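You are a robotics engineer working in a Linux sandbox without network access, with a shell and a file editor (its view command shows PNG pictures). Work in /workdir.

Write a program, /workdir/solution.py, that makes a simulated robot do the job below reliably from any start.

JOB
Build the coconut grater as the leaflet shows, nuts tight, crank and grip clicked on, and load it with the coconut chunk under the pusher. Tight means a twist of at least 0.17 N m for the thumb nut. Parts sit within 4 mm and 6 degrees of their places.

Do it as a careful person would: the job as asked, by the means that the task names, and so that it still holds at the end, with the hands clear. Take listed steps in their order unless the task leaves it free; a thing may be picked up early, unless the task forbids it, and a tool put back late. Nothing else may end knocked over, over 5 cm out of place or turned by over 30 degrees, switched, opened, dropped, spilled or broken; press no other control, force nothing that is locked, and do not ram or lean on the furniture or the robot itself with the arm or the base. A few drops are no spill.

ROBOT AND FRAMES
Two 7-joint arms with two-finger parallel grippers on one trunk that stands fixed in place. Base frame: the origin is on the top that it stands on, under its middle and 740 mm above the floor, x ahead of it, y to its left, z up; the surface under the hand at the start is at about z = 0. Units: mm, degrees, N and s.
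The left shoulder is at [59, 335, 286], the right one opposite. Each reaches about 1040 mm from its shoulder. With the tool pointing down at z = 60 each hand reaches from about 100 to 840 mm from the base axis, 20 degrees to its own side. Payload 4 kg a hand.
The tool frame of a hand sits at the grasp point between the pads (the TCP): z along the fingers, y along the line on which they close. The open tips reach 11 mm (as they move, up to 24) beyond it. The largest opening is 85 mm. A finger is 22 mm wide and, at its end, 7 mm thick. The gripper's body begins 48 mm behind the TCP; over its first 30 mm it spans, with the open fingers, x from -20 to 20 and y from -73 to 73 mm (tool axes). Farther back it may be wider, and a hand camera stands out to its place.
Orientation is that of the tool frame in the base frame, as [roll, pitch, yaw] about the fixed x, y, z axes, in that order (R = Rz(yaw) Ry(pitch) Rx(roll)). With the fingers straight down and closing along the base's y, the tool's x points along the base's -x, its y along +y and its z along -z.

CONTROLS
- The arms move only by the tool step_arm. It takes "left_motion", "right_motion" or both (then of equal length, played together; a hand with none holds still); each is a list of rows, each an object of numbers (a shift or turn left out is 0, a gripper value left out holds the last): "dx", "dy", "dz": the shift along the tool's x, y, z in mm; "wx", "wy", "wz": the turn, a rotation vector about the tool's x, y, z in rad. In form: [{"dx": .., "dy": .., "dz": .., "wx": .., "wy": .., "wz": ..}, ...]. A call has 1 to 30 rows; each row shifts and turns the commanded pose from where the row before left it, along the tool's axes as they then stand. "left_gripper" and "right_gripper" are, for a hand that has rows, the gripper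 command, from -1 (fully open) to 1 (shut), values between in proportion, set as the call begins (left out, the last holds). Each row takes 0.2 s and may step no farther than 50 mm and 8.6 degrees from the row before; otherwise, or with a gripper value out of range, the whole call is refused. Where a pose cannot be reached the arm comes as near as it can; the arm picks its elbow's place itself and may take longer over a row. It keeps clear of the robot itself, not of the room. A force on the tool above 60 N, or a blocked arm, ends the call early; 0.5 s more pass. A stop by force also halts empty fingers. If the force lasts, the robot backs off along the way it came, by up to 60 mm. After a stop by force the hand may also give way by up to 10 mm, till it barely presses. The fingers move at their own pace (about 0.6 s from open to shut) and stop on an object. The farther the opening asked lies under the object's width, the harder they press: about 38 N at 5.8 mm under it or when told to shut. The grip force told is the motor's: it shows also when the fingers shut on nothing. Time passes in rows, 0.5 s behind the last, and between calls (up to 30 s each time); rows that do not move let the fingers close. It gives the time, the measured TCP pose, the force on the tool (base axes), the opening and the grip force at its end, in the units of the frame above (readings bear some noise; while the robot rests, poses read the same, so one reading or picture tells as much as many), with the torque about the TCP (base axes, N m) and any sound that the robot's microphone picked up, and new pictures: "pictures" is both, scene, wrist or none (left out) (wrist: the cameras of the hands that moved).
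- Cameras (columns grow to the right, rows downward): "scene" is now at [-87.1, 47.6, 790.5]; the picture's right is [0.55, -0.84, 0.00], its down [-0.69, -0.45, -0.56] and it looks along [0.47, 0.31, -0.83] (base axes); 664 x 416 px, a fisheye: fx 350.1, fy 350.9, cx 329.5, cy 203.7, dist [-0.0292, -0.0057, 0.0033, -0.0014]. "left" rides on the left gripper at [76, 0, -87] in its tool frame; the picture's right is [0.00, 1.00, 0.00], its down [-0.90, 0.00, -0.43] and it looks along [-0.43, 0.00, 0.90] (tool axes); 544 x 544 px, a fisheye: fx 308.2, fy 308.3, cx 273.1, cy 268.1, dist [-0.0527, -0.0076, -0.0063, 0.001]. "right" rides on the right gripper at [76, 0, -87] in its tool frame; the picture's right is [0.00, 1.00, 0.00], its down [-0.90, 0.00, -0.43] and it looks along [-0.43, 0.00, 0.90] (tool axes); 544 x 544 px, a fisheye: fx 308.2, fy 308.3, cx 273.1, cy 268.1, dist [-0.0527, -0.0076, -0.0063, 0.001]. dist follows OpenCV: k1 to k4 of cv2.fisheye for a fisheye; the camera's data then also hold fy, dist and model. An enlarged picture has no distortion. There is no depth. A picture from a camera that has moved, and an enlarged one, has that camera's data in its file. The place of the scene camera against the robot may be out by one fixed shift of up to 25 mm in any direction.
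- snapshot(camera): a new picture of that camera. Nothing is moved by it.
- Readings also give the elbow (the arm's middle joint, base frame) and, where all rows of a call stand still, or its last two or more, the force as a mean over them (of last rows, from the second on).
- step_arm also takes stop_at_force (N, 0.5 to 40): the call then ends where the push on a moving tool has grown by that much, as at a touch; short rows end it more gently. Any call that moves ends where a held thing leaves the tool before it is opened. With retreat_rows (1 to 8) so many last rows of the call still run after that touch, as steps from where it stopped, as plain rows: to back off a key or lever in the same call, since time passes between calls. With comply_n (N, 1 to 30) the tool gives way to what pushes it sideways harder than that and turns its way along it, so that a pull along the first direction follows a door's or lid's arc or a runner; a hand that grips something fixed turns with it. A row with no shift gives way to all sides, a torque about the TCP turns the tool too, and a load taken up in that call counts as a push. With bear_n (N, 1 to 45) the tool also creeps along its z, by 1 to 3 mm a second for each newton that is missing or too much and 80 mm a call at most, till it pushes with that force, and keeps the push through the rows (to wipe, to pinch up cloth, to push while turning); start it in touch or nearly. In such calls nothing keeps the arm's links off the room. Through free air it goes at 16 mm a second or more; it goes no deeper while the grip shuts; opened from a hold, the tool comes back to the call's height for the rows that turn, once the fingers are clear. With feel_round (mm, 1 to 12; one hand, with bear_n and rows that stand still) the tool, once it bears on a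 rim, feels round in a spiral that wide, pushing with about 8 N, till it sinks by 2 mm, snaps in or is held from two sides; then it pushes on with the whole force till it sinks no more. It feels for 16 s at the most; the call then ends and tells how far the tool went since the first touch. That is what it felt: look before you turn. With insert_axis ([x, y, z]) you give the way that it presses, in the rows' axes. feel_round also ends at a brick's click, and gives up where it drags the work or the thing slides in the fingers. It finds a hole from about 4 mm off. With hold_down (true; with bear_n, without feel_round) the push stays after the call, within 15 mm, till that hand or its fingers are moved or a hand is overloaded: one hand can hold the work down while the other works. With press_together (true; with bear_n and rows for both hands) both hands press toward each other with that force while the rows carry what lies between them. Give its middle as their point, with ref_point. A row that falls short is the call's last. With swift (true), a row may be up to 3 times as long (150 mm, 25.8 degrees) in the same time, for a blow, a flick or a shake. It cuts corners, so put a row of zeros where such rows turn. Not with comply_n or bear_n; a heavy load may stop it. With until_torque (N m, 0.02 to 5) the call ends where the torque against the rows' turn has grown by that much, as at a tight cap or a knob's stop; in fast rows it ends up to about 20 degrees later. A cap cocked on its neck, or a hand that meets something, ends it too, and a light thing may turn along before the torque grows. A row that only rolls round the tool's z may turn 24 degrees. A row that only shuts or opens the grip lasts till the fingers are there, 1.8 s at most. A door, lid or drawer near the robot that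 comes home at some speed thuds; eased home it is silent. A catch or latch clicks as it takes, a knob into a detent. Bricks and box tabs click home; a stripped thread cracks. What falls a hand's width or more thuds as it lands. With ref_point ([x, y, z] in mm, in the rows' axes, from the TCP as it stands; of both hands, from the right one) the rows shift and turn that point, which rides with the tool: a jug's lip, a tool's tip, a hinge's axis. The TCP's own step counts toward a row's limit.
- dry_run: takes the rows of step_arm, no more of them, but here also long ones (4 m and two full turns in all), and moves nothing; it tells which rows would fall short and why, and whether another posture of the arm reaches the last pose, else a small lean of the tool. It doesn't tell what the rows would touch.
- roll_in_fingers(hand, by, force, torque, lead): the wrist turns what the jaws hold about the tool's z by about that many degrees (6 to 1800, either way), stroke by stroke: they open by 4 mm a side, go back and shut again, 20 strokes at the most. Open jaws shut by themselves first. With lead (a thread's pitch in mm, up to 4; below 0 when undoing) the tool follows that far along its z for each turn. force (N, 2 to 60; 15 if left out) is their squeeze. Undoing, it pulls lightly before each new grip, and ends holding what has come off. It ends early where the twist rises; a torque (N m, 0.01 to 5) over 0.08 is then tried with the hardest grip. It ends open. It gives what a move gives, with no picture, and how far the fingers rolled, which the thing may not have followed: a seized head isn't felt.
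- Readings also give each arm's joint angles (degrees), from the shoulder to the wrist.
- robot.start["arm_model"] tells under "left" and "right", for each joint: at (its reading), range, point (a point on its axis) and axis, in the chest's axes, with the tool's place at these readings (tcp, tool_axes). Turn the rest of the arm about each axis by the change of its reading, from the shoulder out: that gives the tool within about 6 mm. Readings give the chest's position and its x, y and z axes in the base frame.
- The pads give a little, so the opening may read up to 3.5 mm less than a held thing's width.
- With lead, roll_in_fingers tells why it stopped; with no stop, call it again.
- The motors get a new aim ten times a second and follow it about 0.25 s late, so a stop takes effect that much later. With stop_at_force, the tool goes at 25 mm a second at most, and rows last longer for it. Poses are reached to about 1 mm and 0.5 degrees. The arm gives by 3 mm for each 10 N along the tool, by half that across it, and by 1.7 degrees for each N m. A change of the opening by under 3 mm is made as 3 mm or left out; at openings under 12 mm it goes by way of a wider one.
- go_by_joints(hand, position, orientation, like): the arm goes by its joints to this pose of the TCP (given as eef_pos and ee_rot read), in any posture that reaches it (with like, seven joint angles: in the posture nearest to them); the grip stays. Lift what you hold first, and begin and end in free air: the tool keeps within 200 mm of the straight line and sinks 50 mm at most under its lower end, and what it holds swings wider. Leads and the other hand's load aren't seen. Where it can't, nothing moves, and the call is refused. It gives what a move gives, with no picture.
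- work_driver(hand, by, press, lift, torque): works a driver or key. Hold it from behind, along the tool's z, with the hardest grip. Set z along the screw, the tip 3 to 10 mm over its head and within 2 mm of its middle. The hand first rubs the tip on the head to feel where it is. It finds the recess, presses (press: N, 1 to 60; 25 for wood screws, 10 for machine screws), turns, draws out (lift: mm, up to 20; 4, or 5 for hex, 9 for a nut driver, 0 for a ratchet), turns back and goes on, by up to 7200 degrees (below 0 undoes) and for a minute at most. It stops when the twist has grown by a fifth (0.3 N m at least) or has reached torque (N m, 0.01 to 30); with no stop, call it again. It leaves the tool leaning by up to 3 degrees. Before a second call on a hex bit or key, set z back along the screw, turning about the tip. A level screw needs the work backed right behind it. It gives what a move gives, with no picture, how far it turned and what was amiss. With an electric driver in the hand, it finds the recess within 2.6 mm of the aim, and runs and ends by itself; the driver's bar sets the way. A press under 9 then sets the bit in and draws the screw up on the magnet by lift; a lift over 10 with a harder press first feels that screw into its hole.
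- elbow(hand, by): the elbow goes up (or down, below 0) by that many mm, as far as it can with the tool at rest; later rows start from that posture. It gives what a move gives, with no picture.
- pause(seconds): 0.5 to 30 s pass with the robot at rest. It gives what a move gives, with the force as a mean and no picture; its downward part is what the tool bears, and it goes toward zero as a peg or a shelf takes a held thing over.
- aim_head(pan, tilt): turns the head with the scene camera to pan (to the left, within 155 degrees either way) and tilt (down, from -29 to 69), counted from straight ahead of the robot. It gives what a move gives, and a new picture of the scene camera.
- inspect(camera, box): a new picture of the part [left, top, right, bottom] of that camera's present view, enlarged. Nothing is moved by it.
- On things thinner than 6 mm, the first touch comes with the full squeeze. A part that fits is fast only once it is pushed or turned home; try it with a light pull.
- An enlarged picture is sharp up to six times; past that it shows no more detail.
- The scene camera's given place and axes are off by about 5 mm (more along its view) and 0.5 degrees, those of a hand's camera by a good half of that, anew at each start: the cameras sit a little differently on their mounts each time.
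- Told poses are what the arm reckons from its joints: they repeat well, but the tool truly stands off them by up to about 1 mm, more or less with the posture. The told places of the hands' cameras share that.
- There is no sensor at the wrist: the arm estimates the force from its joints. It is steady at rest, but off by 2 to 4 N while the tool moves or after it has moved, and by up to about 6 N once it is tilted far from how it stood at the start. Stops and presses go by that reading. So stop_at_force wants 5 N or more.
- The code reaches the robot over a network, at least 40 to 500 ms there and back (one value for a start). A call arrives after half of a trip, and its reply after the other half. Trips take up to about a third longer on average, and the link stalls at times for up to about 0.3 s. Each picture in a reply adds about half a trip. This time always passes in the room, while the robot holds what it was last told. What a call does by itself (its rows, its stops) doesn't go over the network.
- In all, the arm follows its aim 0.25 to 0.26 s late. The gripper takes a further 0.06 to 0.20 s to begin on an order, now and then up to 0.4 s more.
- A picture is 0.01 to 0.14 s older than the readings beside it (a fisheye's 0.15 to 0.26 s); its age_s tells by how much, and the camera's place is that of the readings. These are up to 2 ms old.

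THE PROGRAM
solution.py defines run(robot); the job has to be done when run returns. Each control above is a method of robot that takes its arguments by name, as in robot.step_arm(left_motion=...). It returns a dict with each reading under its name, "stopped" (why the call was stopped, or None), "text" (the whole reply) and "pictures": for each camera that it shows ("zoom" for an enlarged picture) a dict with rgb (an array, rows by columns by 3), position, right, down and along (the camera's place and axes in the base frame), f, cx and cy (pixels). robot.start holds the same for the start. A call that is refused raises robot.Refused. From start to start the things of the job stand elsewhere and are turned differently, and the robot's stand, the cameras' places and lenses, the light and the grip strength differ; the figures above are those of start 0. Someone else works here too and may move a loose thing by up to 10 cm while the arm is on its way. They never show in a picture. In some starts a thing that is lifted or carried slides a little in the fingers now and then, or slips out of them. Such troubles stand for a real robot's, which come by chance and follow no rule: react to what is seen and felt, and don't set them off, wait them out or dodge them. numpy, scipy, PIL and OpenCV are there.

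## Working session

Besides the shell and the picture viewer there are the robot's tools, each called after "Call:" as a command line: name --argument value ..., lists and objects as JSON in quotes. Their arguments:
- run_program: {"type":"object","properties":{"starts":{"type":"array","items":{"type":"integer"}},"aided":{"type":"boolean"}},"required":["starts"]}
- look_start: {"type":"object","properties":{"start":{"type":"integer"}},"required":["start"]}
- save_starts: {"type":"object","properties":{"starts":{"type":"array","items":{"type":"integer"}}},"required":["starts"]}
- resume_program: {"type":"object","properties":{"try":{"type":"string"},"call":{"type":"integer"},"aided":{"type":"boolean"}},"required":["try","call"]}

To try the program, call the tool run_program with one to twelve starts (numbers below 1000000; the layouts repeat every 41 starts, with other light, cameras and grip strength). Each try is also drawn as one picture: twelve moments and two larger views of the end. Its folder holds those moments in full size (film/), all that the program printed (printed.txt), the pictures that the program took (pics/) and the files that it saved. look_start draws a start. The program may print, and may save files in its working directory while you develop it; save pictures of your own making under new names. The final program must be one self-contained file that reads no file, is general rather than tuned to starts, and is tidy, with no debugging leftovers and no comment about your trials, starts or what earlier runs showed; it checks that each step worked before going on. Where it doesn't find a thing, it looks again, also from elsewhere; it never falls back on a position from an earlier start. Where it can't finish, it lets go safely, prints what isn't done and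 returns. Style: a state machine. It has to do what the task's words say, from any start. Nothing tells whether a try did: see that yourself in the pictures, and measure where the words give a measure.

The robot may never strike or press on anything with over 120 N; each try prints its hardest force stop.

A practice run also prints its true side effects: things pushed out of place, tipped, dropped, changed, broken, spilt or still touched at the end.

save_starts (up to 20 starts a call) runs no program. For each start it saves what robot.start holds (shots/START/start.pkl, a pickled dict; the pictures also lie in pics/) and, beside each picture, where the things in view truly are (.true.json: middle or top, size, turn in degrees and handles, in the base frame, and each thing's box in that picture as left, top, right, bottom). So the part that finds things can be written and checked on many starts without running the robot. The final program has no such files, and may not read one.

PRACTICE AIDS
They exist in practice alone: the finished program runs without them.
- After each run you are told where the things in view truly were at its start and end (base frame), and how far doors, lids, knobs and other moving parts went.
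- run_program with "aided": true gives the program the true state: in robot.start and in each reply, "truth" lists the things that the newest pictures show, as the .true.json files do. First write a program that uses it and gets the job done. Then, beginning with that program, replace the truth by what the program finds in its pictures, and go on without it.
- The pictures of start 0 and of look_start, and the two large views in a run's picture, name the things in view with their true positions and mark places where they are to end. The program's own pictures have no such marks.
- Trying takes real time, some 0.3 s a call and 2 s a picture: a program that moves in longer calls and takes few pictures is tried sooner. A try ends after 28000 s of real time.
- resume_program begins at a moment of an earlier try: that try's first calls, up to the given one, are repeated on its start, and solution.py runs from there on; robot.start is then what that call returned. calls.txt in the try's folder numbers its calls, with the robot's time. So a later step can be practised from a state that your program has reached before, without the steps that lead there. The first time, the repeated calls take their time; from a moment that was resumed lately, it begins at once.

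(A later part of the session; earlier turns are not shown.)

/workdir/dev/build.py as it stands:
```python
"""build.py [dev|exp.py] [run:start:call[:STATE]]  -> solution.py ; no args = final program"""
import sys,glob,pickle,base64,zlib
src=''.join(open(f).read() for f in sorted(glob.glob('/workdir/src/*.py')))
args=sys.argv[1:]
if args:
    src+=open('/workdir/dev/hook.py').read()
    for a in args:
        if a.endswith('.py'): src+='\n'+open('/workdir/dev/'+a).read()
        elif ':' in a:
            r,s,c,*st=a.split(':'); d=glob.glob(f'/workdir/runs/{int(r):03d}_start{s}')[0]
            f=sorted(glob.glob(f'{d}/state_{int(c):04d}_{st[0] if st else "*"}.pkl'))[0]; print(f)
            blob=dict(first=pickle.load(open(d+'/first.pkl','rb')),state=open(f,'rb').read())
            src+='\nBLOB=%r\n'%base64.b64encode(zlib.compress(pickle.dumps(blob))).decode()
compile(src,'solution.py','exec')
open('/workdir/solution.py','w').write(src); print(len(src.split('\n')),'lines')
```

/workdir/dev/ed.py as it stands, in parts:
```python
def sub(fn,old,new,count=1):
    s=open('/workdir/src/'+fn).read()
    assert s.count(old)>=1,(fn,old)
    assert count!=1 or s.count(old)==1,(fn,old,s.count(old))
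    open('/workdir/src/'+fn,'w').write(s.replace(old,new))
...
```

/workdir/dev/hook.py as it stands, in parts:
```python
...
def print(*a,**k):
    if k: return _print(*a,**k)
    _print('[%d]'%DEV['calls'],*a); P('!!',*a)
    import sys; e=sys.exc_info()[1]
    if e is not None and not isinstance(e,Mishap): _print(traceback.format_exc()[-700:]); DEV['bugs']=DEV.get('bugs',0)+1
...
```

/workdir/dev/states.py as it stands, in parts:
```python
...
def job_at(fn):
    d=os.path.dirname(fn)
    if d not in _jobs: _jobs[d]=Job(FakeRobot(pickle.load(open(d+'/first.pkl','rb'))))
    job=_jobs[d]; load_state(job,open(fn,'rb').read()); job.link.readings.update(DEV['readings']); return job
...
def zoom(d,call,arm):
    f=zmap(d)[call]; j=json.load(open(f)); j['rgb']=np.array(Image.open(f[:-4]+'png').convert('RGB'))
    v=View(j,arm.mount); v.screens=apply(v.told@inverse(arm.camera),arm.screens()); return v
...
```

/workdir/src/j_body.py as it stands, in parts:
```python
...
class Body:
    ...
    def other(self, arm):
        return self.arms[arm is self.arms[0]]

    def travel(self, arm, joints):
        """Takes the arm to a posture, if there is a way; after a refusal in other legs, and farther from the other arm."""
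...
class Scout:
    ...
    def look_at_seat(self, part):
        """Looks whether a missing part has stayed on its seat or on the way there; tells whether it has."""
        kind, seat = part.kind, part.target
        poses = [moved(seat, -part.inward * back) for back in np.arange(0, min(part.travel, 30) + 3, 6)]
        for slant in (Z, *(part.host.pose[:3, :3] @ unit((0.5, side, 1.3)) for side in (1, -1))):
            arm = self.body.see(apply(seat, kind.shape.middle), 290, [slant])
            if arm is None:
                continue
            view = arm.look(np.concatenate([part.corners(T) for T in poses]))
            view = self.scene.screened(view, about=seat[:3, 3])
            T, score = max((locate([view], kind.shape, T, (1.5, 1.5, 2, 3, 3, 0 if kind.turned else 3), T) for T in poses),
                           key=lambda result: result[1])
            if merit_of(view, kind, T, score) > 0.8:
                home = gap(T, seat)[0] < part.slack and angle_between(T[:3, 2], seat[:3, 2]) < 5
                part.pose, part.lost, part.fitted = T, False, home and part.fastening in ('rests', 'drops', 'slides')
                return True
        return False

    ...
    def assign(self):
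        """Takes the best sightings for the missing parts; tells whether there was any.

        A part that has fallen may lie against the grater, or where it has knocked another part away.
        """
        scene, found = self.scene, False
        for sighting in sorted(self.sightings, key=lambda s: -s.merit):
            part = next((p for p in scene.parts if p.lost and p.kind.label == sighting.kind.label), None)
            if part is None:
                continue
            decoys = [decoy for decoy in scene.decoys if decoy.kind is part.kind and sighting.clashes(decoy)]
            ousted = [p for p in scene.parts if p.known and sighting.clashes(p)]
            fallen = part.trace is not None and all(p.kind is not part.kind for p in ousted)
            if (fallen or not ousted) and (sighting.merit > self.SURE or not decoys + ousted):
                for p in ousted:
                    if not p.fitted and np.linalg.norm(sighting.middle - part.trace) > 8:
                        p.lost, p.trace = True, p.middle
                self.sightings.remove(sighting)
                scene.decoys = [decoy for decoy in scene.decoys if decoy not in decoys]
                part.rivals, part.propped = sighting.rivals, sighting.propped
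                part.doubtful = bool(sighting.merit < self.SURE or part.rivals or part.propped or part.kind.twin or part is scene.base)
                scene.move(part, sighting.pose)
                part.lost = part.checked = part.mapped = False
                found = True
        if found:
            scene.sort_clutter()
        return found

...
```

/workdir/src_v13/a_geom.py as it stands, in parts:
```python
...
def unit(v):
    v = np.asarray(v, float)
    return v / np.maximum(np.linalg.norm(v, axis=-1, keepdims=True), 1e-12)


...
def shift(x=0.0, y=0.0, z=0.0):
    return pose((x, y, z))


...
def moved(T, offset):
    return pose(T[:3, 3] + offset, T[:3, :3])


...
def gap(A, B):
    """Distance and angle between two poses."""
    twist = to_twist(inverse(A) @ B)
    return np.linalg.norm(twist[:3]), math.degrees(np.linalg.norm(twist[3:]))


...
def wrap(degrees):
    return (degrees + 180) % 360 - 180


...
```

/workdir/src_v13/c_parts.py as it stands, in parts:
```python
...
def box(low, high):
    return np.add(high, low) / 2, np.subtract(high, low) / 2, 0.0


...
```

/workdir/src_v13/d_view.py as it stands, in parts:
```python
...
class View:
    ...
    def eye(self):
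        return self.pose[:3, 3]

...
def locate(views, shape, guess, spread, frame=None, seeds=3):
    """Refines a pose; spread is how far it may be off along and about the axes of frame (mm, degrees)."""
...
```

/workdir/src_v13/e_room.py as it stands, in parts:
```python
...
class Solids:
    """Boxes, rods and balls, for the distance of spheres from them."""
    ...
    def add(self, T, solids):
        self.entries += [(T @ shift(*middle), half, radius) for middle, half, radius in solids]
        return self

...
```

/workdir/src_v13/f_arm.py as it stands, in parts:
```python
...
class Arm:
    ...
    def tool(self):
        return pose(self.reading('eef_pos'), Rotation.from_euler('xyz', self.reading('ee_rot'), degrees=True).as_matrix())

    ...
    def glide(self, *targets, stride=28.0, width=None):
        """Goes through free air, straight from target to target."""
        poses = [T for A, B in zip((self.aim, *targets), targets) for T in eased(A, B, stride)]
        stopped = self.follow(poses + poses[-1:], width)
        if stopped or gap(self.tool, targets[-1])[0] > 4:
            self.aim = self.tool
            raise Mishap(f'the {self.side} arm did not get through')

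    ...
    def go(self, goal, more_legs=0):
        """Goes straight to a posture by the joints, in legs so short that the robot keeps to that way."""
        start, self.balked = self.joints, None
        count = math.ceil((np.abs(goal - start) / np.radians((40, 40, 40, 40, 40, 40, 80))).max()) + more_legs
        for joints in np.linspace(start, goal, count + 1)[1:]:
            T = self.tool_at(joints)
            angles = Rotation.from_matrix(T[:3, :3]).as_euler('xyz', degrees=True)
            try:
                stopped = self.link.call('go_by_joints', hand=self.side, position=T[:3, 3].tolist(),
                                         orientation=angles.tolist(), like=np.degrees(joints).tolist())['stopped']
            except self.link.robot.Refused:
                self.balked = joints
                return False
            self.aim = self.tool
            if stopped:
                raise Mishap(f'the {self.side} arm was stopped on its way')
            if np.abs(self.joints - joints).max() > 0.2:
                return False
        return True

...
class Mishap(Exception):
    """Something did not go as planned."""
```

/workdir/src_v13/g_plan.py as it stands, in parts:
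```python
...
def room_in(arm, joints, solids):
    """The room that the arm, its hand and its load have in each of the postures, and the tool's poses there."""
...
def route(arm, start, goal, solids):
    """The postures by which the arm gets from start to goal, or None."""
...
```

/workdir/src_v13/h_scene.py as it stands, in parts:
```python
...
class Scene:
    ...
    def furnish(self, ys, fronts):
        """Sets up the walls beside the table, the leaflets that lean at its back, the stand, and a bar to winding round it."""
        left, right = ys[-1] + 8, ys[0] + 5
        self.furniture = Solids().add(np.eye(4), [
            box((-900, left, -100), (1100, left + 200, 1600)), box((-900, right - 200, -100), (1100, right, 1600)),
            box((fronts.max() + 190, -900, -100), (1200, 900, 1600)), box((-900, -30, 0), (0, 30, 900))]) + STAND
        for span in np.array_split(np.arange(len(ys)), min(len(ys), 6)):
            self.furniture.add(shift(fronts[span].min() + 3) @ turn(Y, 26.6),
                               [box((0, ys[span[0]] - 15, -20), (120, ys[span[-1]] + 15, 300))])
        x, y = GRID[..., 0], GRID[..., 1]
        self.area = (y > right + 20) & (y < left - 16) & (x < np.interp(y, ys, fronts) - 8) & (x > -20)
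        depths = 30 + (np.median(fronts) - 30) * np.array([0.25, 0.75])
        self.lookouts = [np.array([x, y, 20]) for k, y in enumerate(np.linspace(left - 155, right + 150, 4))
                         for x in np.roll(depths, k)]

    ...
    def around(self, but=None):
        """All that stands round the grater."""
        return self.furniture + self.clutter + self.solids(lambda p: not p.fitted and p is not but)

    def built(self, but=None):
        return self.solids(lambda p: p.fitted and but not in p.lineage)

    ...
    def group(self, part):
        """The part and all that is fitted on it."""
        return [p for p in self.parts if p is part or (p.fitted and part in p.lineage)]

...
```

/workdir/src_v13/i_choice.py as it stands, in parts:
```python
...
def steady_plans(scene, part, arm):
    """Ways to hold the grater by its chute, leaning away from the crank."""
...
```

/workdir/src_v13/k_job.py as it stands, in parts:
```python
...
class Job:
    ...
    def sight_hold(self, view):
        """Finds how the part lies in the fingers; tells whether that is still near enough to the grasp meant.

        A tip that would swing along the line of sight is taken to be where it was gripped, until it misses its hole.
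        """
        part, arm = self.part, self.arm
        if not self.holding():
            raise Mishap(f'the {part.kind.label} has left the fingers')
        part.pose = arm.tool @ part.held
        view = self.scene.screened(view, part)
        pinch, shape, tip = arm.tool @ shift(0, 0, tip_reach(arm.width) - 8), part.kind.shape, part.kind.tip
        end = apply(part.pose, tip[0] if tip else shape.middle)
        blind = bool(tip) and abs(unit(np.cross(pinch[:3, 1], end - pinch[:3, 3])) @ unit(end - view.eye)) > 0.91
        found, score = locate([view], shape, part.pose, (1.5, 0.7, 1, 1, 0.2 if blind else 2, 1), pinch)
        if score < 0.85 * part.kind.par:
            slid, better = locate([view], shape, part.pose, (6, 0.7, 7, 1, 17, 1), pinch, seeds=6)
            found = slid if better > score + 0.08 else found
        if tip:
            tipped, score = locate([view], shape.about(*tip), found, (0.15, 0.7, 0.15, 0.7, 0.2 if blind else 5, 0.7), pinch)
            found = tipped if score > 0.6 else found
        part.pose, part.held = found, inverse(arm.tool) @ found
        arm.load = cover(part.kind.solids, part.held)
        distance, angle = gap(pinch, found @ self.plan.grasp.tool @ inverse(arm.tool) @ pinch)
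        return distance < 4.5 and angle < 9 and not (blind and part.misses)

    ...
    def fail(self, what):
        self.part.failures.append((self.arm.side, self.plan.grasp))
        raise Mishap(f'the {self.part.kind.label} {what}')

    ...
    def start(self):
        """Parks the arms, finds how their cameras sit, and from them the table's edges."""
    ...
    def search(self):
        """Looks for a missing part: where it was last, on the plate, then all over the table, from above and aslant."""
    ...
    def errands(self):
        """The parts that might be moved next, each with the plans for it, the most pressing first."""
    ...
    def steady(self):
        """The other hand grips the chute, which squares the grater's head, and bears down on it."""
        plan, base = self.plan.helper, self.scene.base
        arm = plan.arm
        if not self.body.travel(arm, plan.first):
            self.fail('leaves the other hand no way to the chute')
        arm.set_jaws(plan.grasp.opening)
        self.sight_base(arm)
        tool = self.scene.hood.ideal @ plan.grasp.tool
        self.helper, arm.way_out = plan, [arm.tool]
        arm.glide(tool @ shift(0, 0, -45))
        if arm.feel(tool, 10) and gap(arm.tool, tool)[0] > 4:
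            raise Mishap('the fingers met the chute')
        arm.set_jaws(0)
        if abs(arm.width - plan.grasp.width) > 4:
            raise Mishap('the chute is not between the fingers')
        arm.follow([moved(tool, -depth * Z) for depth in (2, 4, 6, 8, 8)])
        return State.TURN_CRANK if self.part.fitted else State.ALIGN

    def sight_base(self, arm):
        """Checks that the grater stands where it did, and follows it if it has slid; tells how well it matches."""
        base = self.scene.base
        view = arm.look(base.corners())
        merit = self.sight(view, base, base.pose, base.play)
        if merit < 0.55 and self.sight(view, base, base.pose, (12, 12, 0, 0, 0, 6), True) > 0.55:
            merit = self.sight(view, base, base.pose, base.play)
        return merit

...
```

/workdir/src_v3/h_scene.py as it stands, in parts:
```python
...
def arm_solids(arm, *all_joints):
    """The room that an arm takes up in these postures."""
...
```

```bash
cd /workdir; for f in runs/052_start*/log.txt runs/049_start*/log.txt; do grep -A1 -E "\] (CARRY|ALIGN|SET_DOWN)" $f | grep locate | awk '{print $4,$5}'; done | sort | awk '{a[$1]=a[$1]" "$2; n[$1]++} END{for(k in a) print k, n[k], substr(a[k],1,70)}'; grep -n "par=" src/c_parts.py | cut -c1-200; grep -n "def locate" -A28 src/d_view.py; grep -n "def table_edges" -A25 src/h2_survey.py; cat dev/states.py
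```

```text
cradle 60  0.58 0.67 0.77 0.78 0.80 0.80 0.81 0.81 0.81 0.81 0.81 0.81 0.82 0.82
drum 46  0.44 0.45 0.56 0.63 0.75 0.77 0.78 0.82 0.82 0.84 0.84 0.86 0.86 0.86
nut 114  0.49 0.64 0.75 0.89 0.90 0.91 0.91 0.92 0.92 0.93 0.93 0.93 0.93 0.93
chunk 33  0.73 0.76 0.77 0.80 0.81 0.81 0.83 0.84 0.86 0.86 0.87 0.87 0.88 0.89
pin 98  0.74 0.78 0.80 0.80 0.80 0.81 0.81 0.82 0.82 0.82 0.84 0.85 0.85 0.86
crank 68  0.64 0.66 0.71 0.76 0.78 0.79 0.79 0.79 0.80 0.81 0.82 0.83 0.83 0.83
pusher 34  0.75 0.77 0.79 0.79 0.79 0.80 0.81 0.82 0.82 0.82 0.83 0.83 0.83 0.83
hood 67  0.28 0.36 0.50 0.57 0.60 0.66 0.67 0.72 0.72 0.73 0.77 0.78 0.80 0.80
bowl 48  0.50 0.51 0.51 0.53 0.53 0.56 0.56 0.63 0.63 0.64 0.67 0.67 0.68 0.68
post 48  0.67 0.80 0.85 0.89 0.92 0.92 0.92 0.92 0.93 0.93 0.93 0.93 0.93 0.93
grip 59  0.78 0.79 0.79 0.81 0.82 0.82 0.82 0.82 0.83 0.83 0.83 0.83 0.83 0.83
178:def locate(views, shape, guess, spread, frame=None, seeds=3):
179-    """Refines a pose; spread is how far it may be off along and about the axes of frame (mm, degrees)."""
180-    frame = shift(*apply(guess, shape.middle)) if frame is None else frame
181-    spread = np.concatenate([spread[:3], np.radians(spread[3:])])
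182-    local = inverse(frame) @ guess
183-
184-    def place(values):
185-        return frame @ from_twist(values) @ local
186-
187-    lever = np.linalg.norm(apply(local, shape.corners), axis=1).max()
188-    extents = 2 * spread * (1, 1, 1, lever, lever, lever)
189-    pitch = 0.9
190-    while np.prod(2 * (extents // pitch) + 1) > 4000:
191-        pitch *= 1.15
192-    axes = [np.arange(-(e // pitch), e // pitch + 1) * pitch for e in extents]
193-    grid = np.stack(np.meshgrid(*axes, indexing='ij'), -1).reshape(-1, 6)
194-    twists = grid / (1, 1, 1, lever, lever, lever)
195-    moves = np.tile(np.eye(4), (len(grid), 1, 1))
196-    moves[:, :3, 3], moves[:, :3, :3] = twists[:, :3], Rotation.from_rotvec(twists[:, 3:]).as_matrix()
197-    merit = sum(scan(view, shape, frame @ moves @ local, 0.6 * pitch) for view in views) / len(views)
198-    merit -= 0.01 * ((twists / np.maximum(spread, 1e-9)) ** 2).sum(1)
199-    results = []
200-    for _ in range(seeds):
201-        k = merit.argmax()
202-        if results and merit[k] < 0.75 * top:
203-            break
204-        top = merit[k] if not results else top
205-        reaches = [r for r in (3.0, 2.0) if r < 1.5 * pitch] + [1.4, 1.0, 0.7]
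206-        values, score = fit([(view, shape, place) for view in views], spread, reaches, twists[k])
62:def table_edges(overviews):
63-    """The ys from the table's right edge to its left, and for each the x at which the leaflets stand."""
64-    xs, ys = GRID[:, 0, 0], GRID[0, :, 1]
65-    seen, wooden = (np.array([o.at(getattr(o, layer), GRID) for o in overviews]) for layer in ('seen', 'wooden'))
66-    top = cv2.morphologyEx(wooden.any(0).astype(np.uint8), cv2.MORPH_OPEN, disc(2))
67-    _, labels, stats, _ = cv2.connectedComponentsWithStats(top)
68-    top = labels == 1 + stats[1:, cv2.CC_STAT_AREA].argmax()
69-    agreed = top & (wooden == seen).all(0)
70-    columns = np.flatnonzero(agreed[xs < 540].sum(0) > 20)
71-    columns = np.arange(columns[0], columns[-1] + 1)
72-    fronts = median_filter((top * xs[:, None]).max(0)[columns], 71, mode='reflect')
73-    return ys[columns], np.minimum(fronts, np.median(fronts) + 30)
74-
75-
76-def height_votes(overviews, area):
77-    """For points at steps over every third grid point, in how many pictures bare wood lies behind them, and a thing."""
78-    levels = np.arange(4, 200, 12)
79-    points = GRID[::3, ::3, None] + levels[:, None] * Z
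80-    bare, covered = np.zeros((2, *points.shape[:3]), int)
81-    for overview in overviews:
82-        eye = overview.view.eye
83-        things = cv2.dilate((overview.things(area) > 0).astype(np.uint8), disc(1)) > 0
84-        beyond = eye + (points - eye) * eye[2] / np.maximum(eye[2] - points[..., 2:], 1)
85-        i, j = np.moveaxis(np.clip(np.round((beyond - GRID[0, 0])[..., :2] / CELL), 0, np.subtract(area.shape, 1)), -1, 0).astype(int)
86-        bare += (overview.at(overview.wooden, GRID) & area & ~things)[i, j]
87-        covered += things[i, j]
exec(open('/workdir/dev/load.py').read()); exec(open('/workdir/dev/fake.py').read())
import zlib,io,re
_h=open('/workdir/dev/hook.py').read()
DEV={}
exec(_h[_h.index('def fixed(job)'):_h.index('def wrap_states')])
_jobs={}
def job_at(fn):
    d=os.path.dirname(fn)
    if d not in _jobs: _jobs[d]=Job(FakeRobot(pickle.load(open(d+'/first.pkl','rb'))))
    job=_jobs[d]; load_state(job,open(fn,'rb').read()); job.link.readings.update(DEV['readings']); return job
_maps={}
def zmap(d):
    if d not in _maps:
        cs=[int(l.split()[0]) for l in open(d+'/calls.txt') if 'inspect' in l and 'refused' not in l.lower()]
        ps=sorted(glob.glob(d+'/pics/*_zoom.json'),key=lambda f:int(os.path.basename(f).split('_')[0]))
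        _maps[d]=dict(zip(cs[len(cs)-len(ps):],ps))
    return _maps[d]
def zoom(d,call,arm):
    f=zmap(d)[call]; j=json.load(open(f)); j['rgb']=np.array(Image.open(f[:-4]+'png').convert('RGB'))
    v=View(j,arm.mount); v.screens=apply(v.told@inverse(arm.camera),arm.screens()); return v
def zooms(d,lo,hi): return [c for c in range(lo,hi+1) if c in zmap(d)]
def call_of(fn): return int(os.path.basename(fn).split('_')[1])
```

```bash
cd /workdir; export OMP_NUM_THREADS=1; cat > /tmp/p1.py <<'EOF'
exec(open('/workdir/dev/ed.py').read())
sub('h_scene','''        """Sets up the walls beside the table, the leaflets that lean at its back, the stand, and a bar to winding round it."""
        left, right = ys[-1] + 8, ys[0] + 5
        self.furniture = Solids().add(np.eye(4), [
            box((-900, left, -100), (1100, left + 200, 1600)), box((-900, right - 200, -100), (1100, right, 1600)),
''','''        """Sets up the walls beside the table, the leaflets that lean at its back, the stand, and a bar to winding round it.

        From the shoulders up, the walls leave at least the room that the resting arms take.
        """
        left, right = ys[-1] + 8, ys[0] + 5
        self.furniture = Solids().add(np.eye(4), [
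            box((-900, left, -100), (1100, 900, 240)), box((-900, max(left, RESTING_SPAN), 240), (1100, 900, 1600)),
            box((-900, -900, -100), (1100, right, 240)), box((-900, -900, 240), (1100, min(right, -RESTING_SPAN), 1600)),
''')
sub('k_job','''        if score < 0.85 * part.kind.par:
            slid, better = locate([view], shape, part.pose, (6, 0.7, 7, 1, 17, 1), pinch, seeds=6)
            found = slid if better > score + 0.08 else found
''','''        sag = np.cross(pinch[:3, 1], unit(np.cross(pinch[:3, 1], Z)))
        for slide, enough, gain in ((0 * Z, 0.85, 0.08), (18 * sag, 0.7, 0.2), (18 * pinch[:3, 2], 0.7, 0.2)):
            if score < enough * part.kind.par:
                slid, better = locate([view], shape, moved(part.pose, slide), (6, 0.7, 7, 1, 17, 1), pinch, seeds=6)
                found, score = (slid, better) if better > score + gain else (found, score)
''')
EOF
python3 /tmp/p1.py; grep -n "^STAND\|^GRID\|^CELL" -B1 -A2 src/*.py | head -30; grep -n "def unit" -A4 src/a_geom.py; cat dev/ed.py; cat dev/fake.py | head -30
```

```text
src/h2_survey.py-4-
src/h2_survey.py:5:CELL = 3.0
src/h2_survey.py-6-PLATE = 16.0
src/h2_survey.py:7:GRID = np.stack(np.meshgrid(np.arange(-45, 780, CELL), np.arange(-720, 780, CELL), [0.0], indexing='ij'), -1)[:, :, 0]
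src/h2_survey.py-8-
src/h2_survey.py-9-
--
src/h_scene.py-4-
src/h_scene.py:5:STAND = Solids().add(np.eye(4), [
src/h_scene.py-6-    rod(52, 0, 25), rod(30, 0, 400), rod(30, 400, 800), box((-20, -30, 0), (70, 30, 110)),
src/h_scene.py-7-    *(rod(61, 0, 340, 60, y) for y in (330, -330))])
20:def unit(v):
21-    v = np.asarray(v, float)
22-    return v / np.maximum(np.linalg.norm(v, axis=-1, keepdims=True), 1e-12)
23-
24-
def sub(fn,old,new,count=1):
    s=open('/workdir/src/'+fn).read()
    assert s.count(old)>=1,(fn,old)
    assert count!=1 or s.count(old)==1,(fn,old,s.count(old))
    open('/workdir/src/'+fn,'w').write(s.replace(old,new))
def method(fn,name,new):
    """replace a def (method or function) by new text"""
    import re
    s=open('/workdir/src/'+fn).read()
    ms=list(re.finditer(r'^( *)def %s\('%name,s,re.M)); assert len(ms)==1,(name,len(ms))
    m=ms[0]; ind=len(m.group(1)); lines=s[m.start():].split('\n'); n=1
    while n<len(lines) and (not lines[n].strip() or len(lines[n])-len(lines[n].lstrip())>ind): n+=1
    while not lines[n-1].strip(): n-=1
    open('/workdir/src/'+fn,'w').write(s[:m.start()]+new.strip('\n')+'\n'+'\n'.join(lines[n:]))
# offline helpers: a scene from start 0's fitted poses, arms without a robot
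class FakeRobot:
    class Refused(Exception): pass
    def __init__(s,start): s.start=start
def start0_poses(sc):
    P=sc.parts; k=lambda i:P[i].kind
    up=lambda x,y,a=0:shift(x,y,0)@turn(Z,a)
    poses=[up(435,200.1,-91.1),up(436.9,444.1),up(529.1,353,112.4),up(160.3,171)@k(3).rests[0]@turn(Y,180),up(294.7,297.4,20.1),up(387.5,-48.5),up(261.2,448,122.9),
      up(367.3,56.3),up(304,-87),up(257,7.3,54.3)@k(9).rests[0],up(208.9,-0.2,-66)@k(10).rests[0],up(530.7,202.7,-72),up(465.2,1,170.9)]
    for p,T in zip(P,poses): p.pose=T
def dev_room(sc,nx,ny):
    ys=np.arange(ny-318,ny+712,3); sc.furnish(ys,np.full(len(ys),nx+207.))
    sc.clutter=Solids().add(shift(nx,ny),[box((-42,-172,0),(82,-48,162)),rod(14,0,22),rod(17,0,53,70,0),box((-172,-87,0),(-68,17,23)),rod(17,0,55,-110,-180),box((-45,-255,0),(55,-215,40))])Traceback (most recent call last):
  File "/tmp/p1.py", line 2, in <module>
    sub('h_scene','''        """Sets up the walls beside the table, the leaflets that lean at its back, the stand, and a bar to winding round it."""
    ~~~^^^^^^^^^^^^^^^^^^^^^^^^^^^^^^^^^^^^^^^^^^^^^^^^^^^^^^^^^^^^^^^^^^^^^^^^^^^^^^^^^^^^^^^^^^^^^^^^^^^^^^^^^^^^^^^^^^^^^^^^^^^^^^^^^^^^^^^^^^^^^
            left, right = ys[-1] + 8, ys[0] + 5
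            ^^^^^^^^^^^^^^^^^^^^^^^^^^^^^^^^^^^
    ...<9 lines>...
                box((-900, -900, -100), (1100, right, 240)), box((-900, -900, 240), (1100, min(right, -RESTING_SPAN), 1600)),
                ^^^^^^^^^^^^^^^^^^^^^^^^^^^^^^^^^^^^^^^^^^^^^^^^^^^^^^^^^^^^^^^^^^^^^^^^^^^^^^^^^^^^^^^^^^^^^^^^^^^^^^^^^^^^^
    ''')
    ^^^^
  File "<string>", line 2, in sub
FileNotFoundError: [Errno 2] No such file or directory: '/workdir/src/h_scene'
```

```bash
cd /workdir; export OMP_NUM_THREADS=1; sed -i "s/sub('h_scene'/sub('h_scene.py'/; s/sub('k_job'/sub('k_job.py'/" /tmp/p1.py; cat >> /tmp/p1.py <<'EOF'
sub('h_scene.py','''STAND = Solids()''','''RESTING_SPAN = 406.0
STAND = Solids()''')
sub('k_job.py','''        plan, base = self.plan.helper, self.scene.base
        arm = plan.arm
        if not self.body.travel(arm, plan.first):
            self.fail('leaves the other hand no way to the chute')
''','''        arm = self.plan.helper.arm
        plan = next((plan for plan in self.steadyings(arm) if self.body.travel(arm, plan.first)), None)
        if plan is None:
            self.part.misses += 1
            self.fail('leaves the other hand no way to the chute')
''')
sub('k_job.py','''    def sight_base(self, arm):''','''    def steadyings(self, arm):
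        """The plan for the other hand, then others that also keep clear of the working arm."""
        yield self.plan.helper
        beside = arm_solids(self.arm, self.plan.first, self.plan.last)
        yield from (plan for plan in steady_plans(self.scene, self.part, arm)
                    if room_in(arm, np.array([plan.first, plan.last]), beside)[0].min() > 15)

    def sight_base(self, arm):''')
sub('j_body.py','''min(part.travel, 30) + 3, 6)]
''','''min(part.travel, 30) + 3, 6)]
        if abs(part.inward @ seat[:3, 2]) < 0.5:
            poses += [seat @ shift(0, 0, along) for along in (-24, -16, -8, 8, 16, 24)]
''')
sub('j_body.py','''key=lambda s: -s.merit):
            part = next''','''key=lambda s: 0.3 * s.propped - s.merit):
            part = next''')
sub('f_arm.py','''raise Mishap(f'the {self.side} arm did not get through')''','''raise Mishap(f'the {self.side} arm did not get through ({stopped or "it fell short"})')''')
sub('f_arm.py','''raise Mishap(f'the {self.side} arm was stopped on its way')''','''raise Mishap(f'the {self.side} arm was stopped on its way ({stopped})')''')
EOF
python3 /tmp/p1.py; cat > dev/t72.py <<'EOF'
exec(open('/workdir/dev/states.py').read())
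np.set_printoptions(precision=1,suppress=True,linewidth=200)
def refurnish(job):
    sc=job.scene; e=sc.furniture.entries
    left=e[0][0][1,3]-e[0][1][1]; right=e[1][0][1,3]+e[1][1][1]
    sc.furniture=Solids(e[2:],sc.furniture.balls).add(np.eye(4),[box((-900, left, -100), (1100, 900, 240)), box((-900, max(left, RESTING_SPAN), 240), (1100, 900, 1600)),box((-900, -900, -100), (1100, right, 240)), box((-900, -900, 240), (1100, min(right, -RESTING_SPAN), 1600))])
    print('walls',left,right)
job=job_at('runs/052_start57/state_0186_CARRY.pkl'); t=time.time()
h=job.part.held.copy(); print(job.sight_hold(zoom('runs/052_start57',187,job.arm)), gap(h,job.part.held), (job.arm.tool@job.part.held-job.arm.tool@h)[:3,3], time.time()-t)
job=job_at('runs/052_start52/state_0177_CHOOSE.pkl'); refurnish(job)
arm=job.arms[1]; other=job.arms[0]; solids=job.scene.around()+job.scene.built()+arm_solids(other,other.joints)
t=time.time(); w=route(arm,arm.joints,arm.rest,solids); print('   park',None if w is None else len(w),'%.1fs'%(time.time()-t))
job=job_at('runs/052_start66/state_0552_STEADY.pkl'); refurnish(job)
arm=job.plan.helper.arm; other=job.arm; solids=job.scene.around()+job.scene.built()+arm_solids(other,other.joints)
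for p in job.steadyings(arm):
    t=time.time(); w=route(arm,arm.joints,p.first,solids); print(None if w is None else len(w),'%.1f'%(time.time()-t))
job=job_at('runs/052_start68/state_0194_CHOOSE.pkl'); refurnish(job)
for part,plans in job.errands():
    if plans: break
for p in plans[:6]:
    arm=p.arm; other=job.body.other(arm); solids=job.scene.around()+job.scene.built()+arm_solids(other,other.rest)
    w=route(arm,arm.rest,p.first,solids); print('   ',part.kind.label,arm.side,round(p.price,1),None if w is None else len(w))
EOF
python3 dev/t72.py
```

```text
False (np.float64(18.933486939954207), 0.9498935083657405) [  0.5  -0.1 -18.9] 0.6663150787353516
walls 653.0 -382.0
   park 2 0.1s
walls 653.0 -382.0
2 0.1
2 0.1
2 0.1
2 0.1
2 0.1
2 0.1
2 0.1
2 0.1
2 0.1
walls 656.0 -385.0
    lock pin right 18.0 2
    lock pin right 20.2 4
    lock pin right 25.6 None
    lock pin right 26.5 2
    lock pin right 26.5 2
    lock pin right 26.6 2
```

```bash
cd /workdir; export OMP_NUM_THREADS=1; cp -r src src_v14; python3 dev/build.py; wc -l solution.py; head -40 solution.py; python3 -c "
import ast,sys
src=open('solution.py').read(); t=ast.parse(src)
names=[n.id for n in ast.walk(t) if isinstance(n,ast.Name)]+[n.attr for n in ast.walk(t) if isinstance(n,ast.Attribute)]
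for n in ast.walk(t):
    if isinstance(n,(ast.Import,ast.ImportFrom)):
        for a in n.names:
            nm=(a.asname or a.name).split('.')[0]
            if nm not in names: print('unused import',nm)
    if isinstance(n,(ast.FunctionDef,ast.ClassDef)) and n.name not in names and not n.name.startswith('__'): print('unused def',n.name)
for n in t.body:
    if isinstance(n,ast.Assign):
        for x in n.targets:
            if isinstance(x,ast.Name) and names.count(x.id)<2: print('unused const',x.id)
"; grep -n -i "trial\|start [0-9]\|run [0-9]\|debug\|open(\|truth\|TODO" solution.py; timeout 60 python3 dev/t61.py 2>&1 | tail -4
```

```text
3089 lines
3088 solution.py
import copy
import math
from dataclasses import dataclass, field, replace
from enum import Enum, auto
from functools import cached_property, partial

import cv2
import numpy as np
from scipy.ndimage import binary_fill_holes, binary_opening, median_filter
from scipy.spatial import ConvexHull
from scipy.spatial.transform import Rotation

# ----------------------------------------------------------------------------
# Poses are 4 x 4 matrices; lengths are in mm, angles in degrees.
# ----------------------------------------------------------------------------

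X, Y, Z = np.eye(3)


def unit(v):
    v = np.asarray(v, float)
    return v / np.maximum(np.linalg.norm(v, axis=-1, keepdims=True), 1e-12)


def pose(position=(0, 0, 0), rotation=None):
    T = np.eye(4)
    T[:3, 3] = position
    if rotation is not None:
        T[:3, :3] = rotation
    return T


def shift(x=0.0, y=0.0, z=0.0):
    return pose((x, y, z))


def turn(axis, degrees):
    return pose(rotation=Rotation.from_rotvec(unit(axis) * math.radians(degrees)).as_matrix())


unused def wrap
unused def on_plane
unused def survey
unused def search
unused def choose
unused def approach
unused def nudge
unused def shift_base
unused def lift
unused def carry
unused def set_down
unused def steady
unused def align
unused def screw
unused def click
unused def release
unused def verify
unused def go_to_crank
unused def turn_crank
unused def recover
unused def finish
2240:        trial = scene.ahead(part)
2241:        trial.parts[scene.parts.index(other)].pose = None
2242:        if Planner(trial, trial.due, arms).fetch_plans():
[array([90.,  0., 65.]), array([-90.,   0.,  65.]), array([-63.64, -63.64,  65.  ]), array([ -0., -90.,  65.]), array([ 63.64, -63.64,  65.  ])]
[('right', 9, array([  0., -90.,  65.])), ('right', 9, array([  0., -90.,  65.])), ('right', 9, array([ 64., -64.,  65.])), ('right', 9, array([ 64., -64.,  65.]))] 35.68984794616699
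False 36.46839761734009
State.CHOOSE 15 38.19512391090393
```

```bash
cd /workdir; export OMP_NUM_THREADS=1; grep -n "def wrap" -A4 src/*.py; grep -n "def on_plane" -A6 src/*.py; grep -c "wrap(\|on_plane" dev/hook.py; python3 - <<'EOF'
import re
for fn,name in (('a_geom.py','wrap'),('d_view.py','on_plane')):
    s=open('/workdir/src/'+fn).read()
    m=re.search(r'^( *)def %s\('%name,s,re.M)
    if not m: print('not in',fn); continue
    ind=len(m.group(1)); lines=s[m.start():].split('\n'); n=1
    while n<len(lines) and (not lines[n].strip() or len(lines[n])-len(lines[n].lstrip())>ind): n+=1
    open('/workdir/src/'+fn,'w').write(s[:m.start()]+'\n'.join(lines[n:]))
EOF
sed -i 's/trial = scene.ahead(part)/without = scene.ahead(part)/; s/trial.parts\[scene/without.parts[scene/; s/Planner(trial, trial.due/Planner(without, without.due/' src/i_choice.py; python3 dev/build.py; diff -r src src_v14; python3 -c "import solution"
```

```text
src/a_geom.py:75:def wrap(degrees):
src/a_geom.py-76-    return (degrees + 180) % 360 - 180
src/a_geom.py-77-
src/a_geom.py-78-
src/a_geom.py-79-def swing(a, b):
src/d_view.py:33:    def on_plane(self, pixels, height):
src/d_view.py-34-        """Where pixels of an enlarged picture meet a level plane."""
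src/d_view.py-35-        flat = (np.asarray(pixels, float) - self.centre) / self.focal
src/d_view.py-36-        rays = np.concatenate([flat, np.ones_like(flat[..., :1])], -1) @ self.pose[:3, :3].T
src/d_view.py-37-        return self.eye + rays * (height - self.eye[2]) / np.minimum(rays[..., 2:], -1e-3)
src/d_view.py-38-
src/d_view.py-39-    def shows(self, pixels, margin=2):
1
3079 lines
diff -r src/a_geom.py src_v14/a_geom.py
74a75,78
> def wrap(degrees):
>     return (degrees + 180) % 360 - 180
> 
> 
diff -r src/d_view.py src_v14/d_view.py
32a33,38
>     def on_plane(self, pixels, height):
>         """Where pixels of an enlarged picture meet a level plane."""
>         flat = (np.asarray(pixels, float) - self.centre) / self.focal
>         rays = np.concatenate([flat, np.ones_like(flat[..., :1])], -1) @ self.pose[:3, :3].T
>         return self.eye + rays * (height - self.eye[2]) / np.minimum(rays[..., 2:], -1e-3)
> 
diff -r src/i_choice.py src_v14/i_choice.py
411,413c411,413
<         without = scene.ahead(part)
<         without.parts[scene.parts.index(other)].pose = None
<         if Planner(without, without.due, arms).fetch_plans():
---
>         trial = scene.ahead(part)
>         trial.parts[scene.parts.index(other)].pose = None
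>         if Planner(trial, trial.due, arms).fetch_plans():
```

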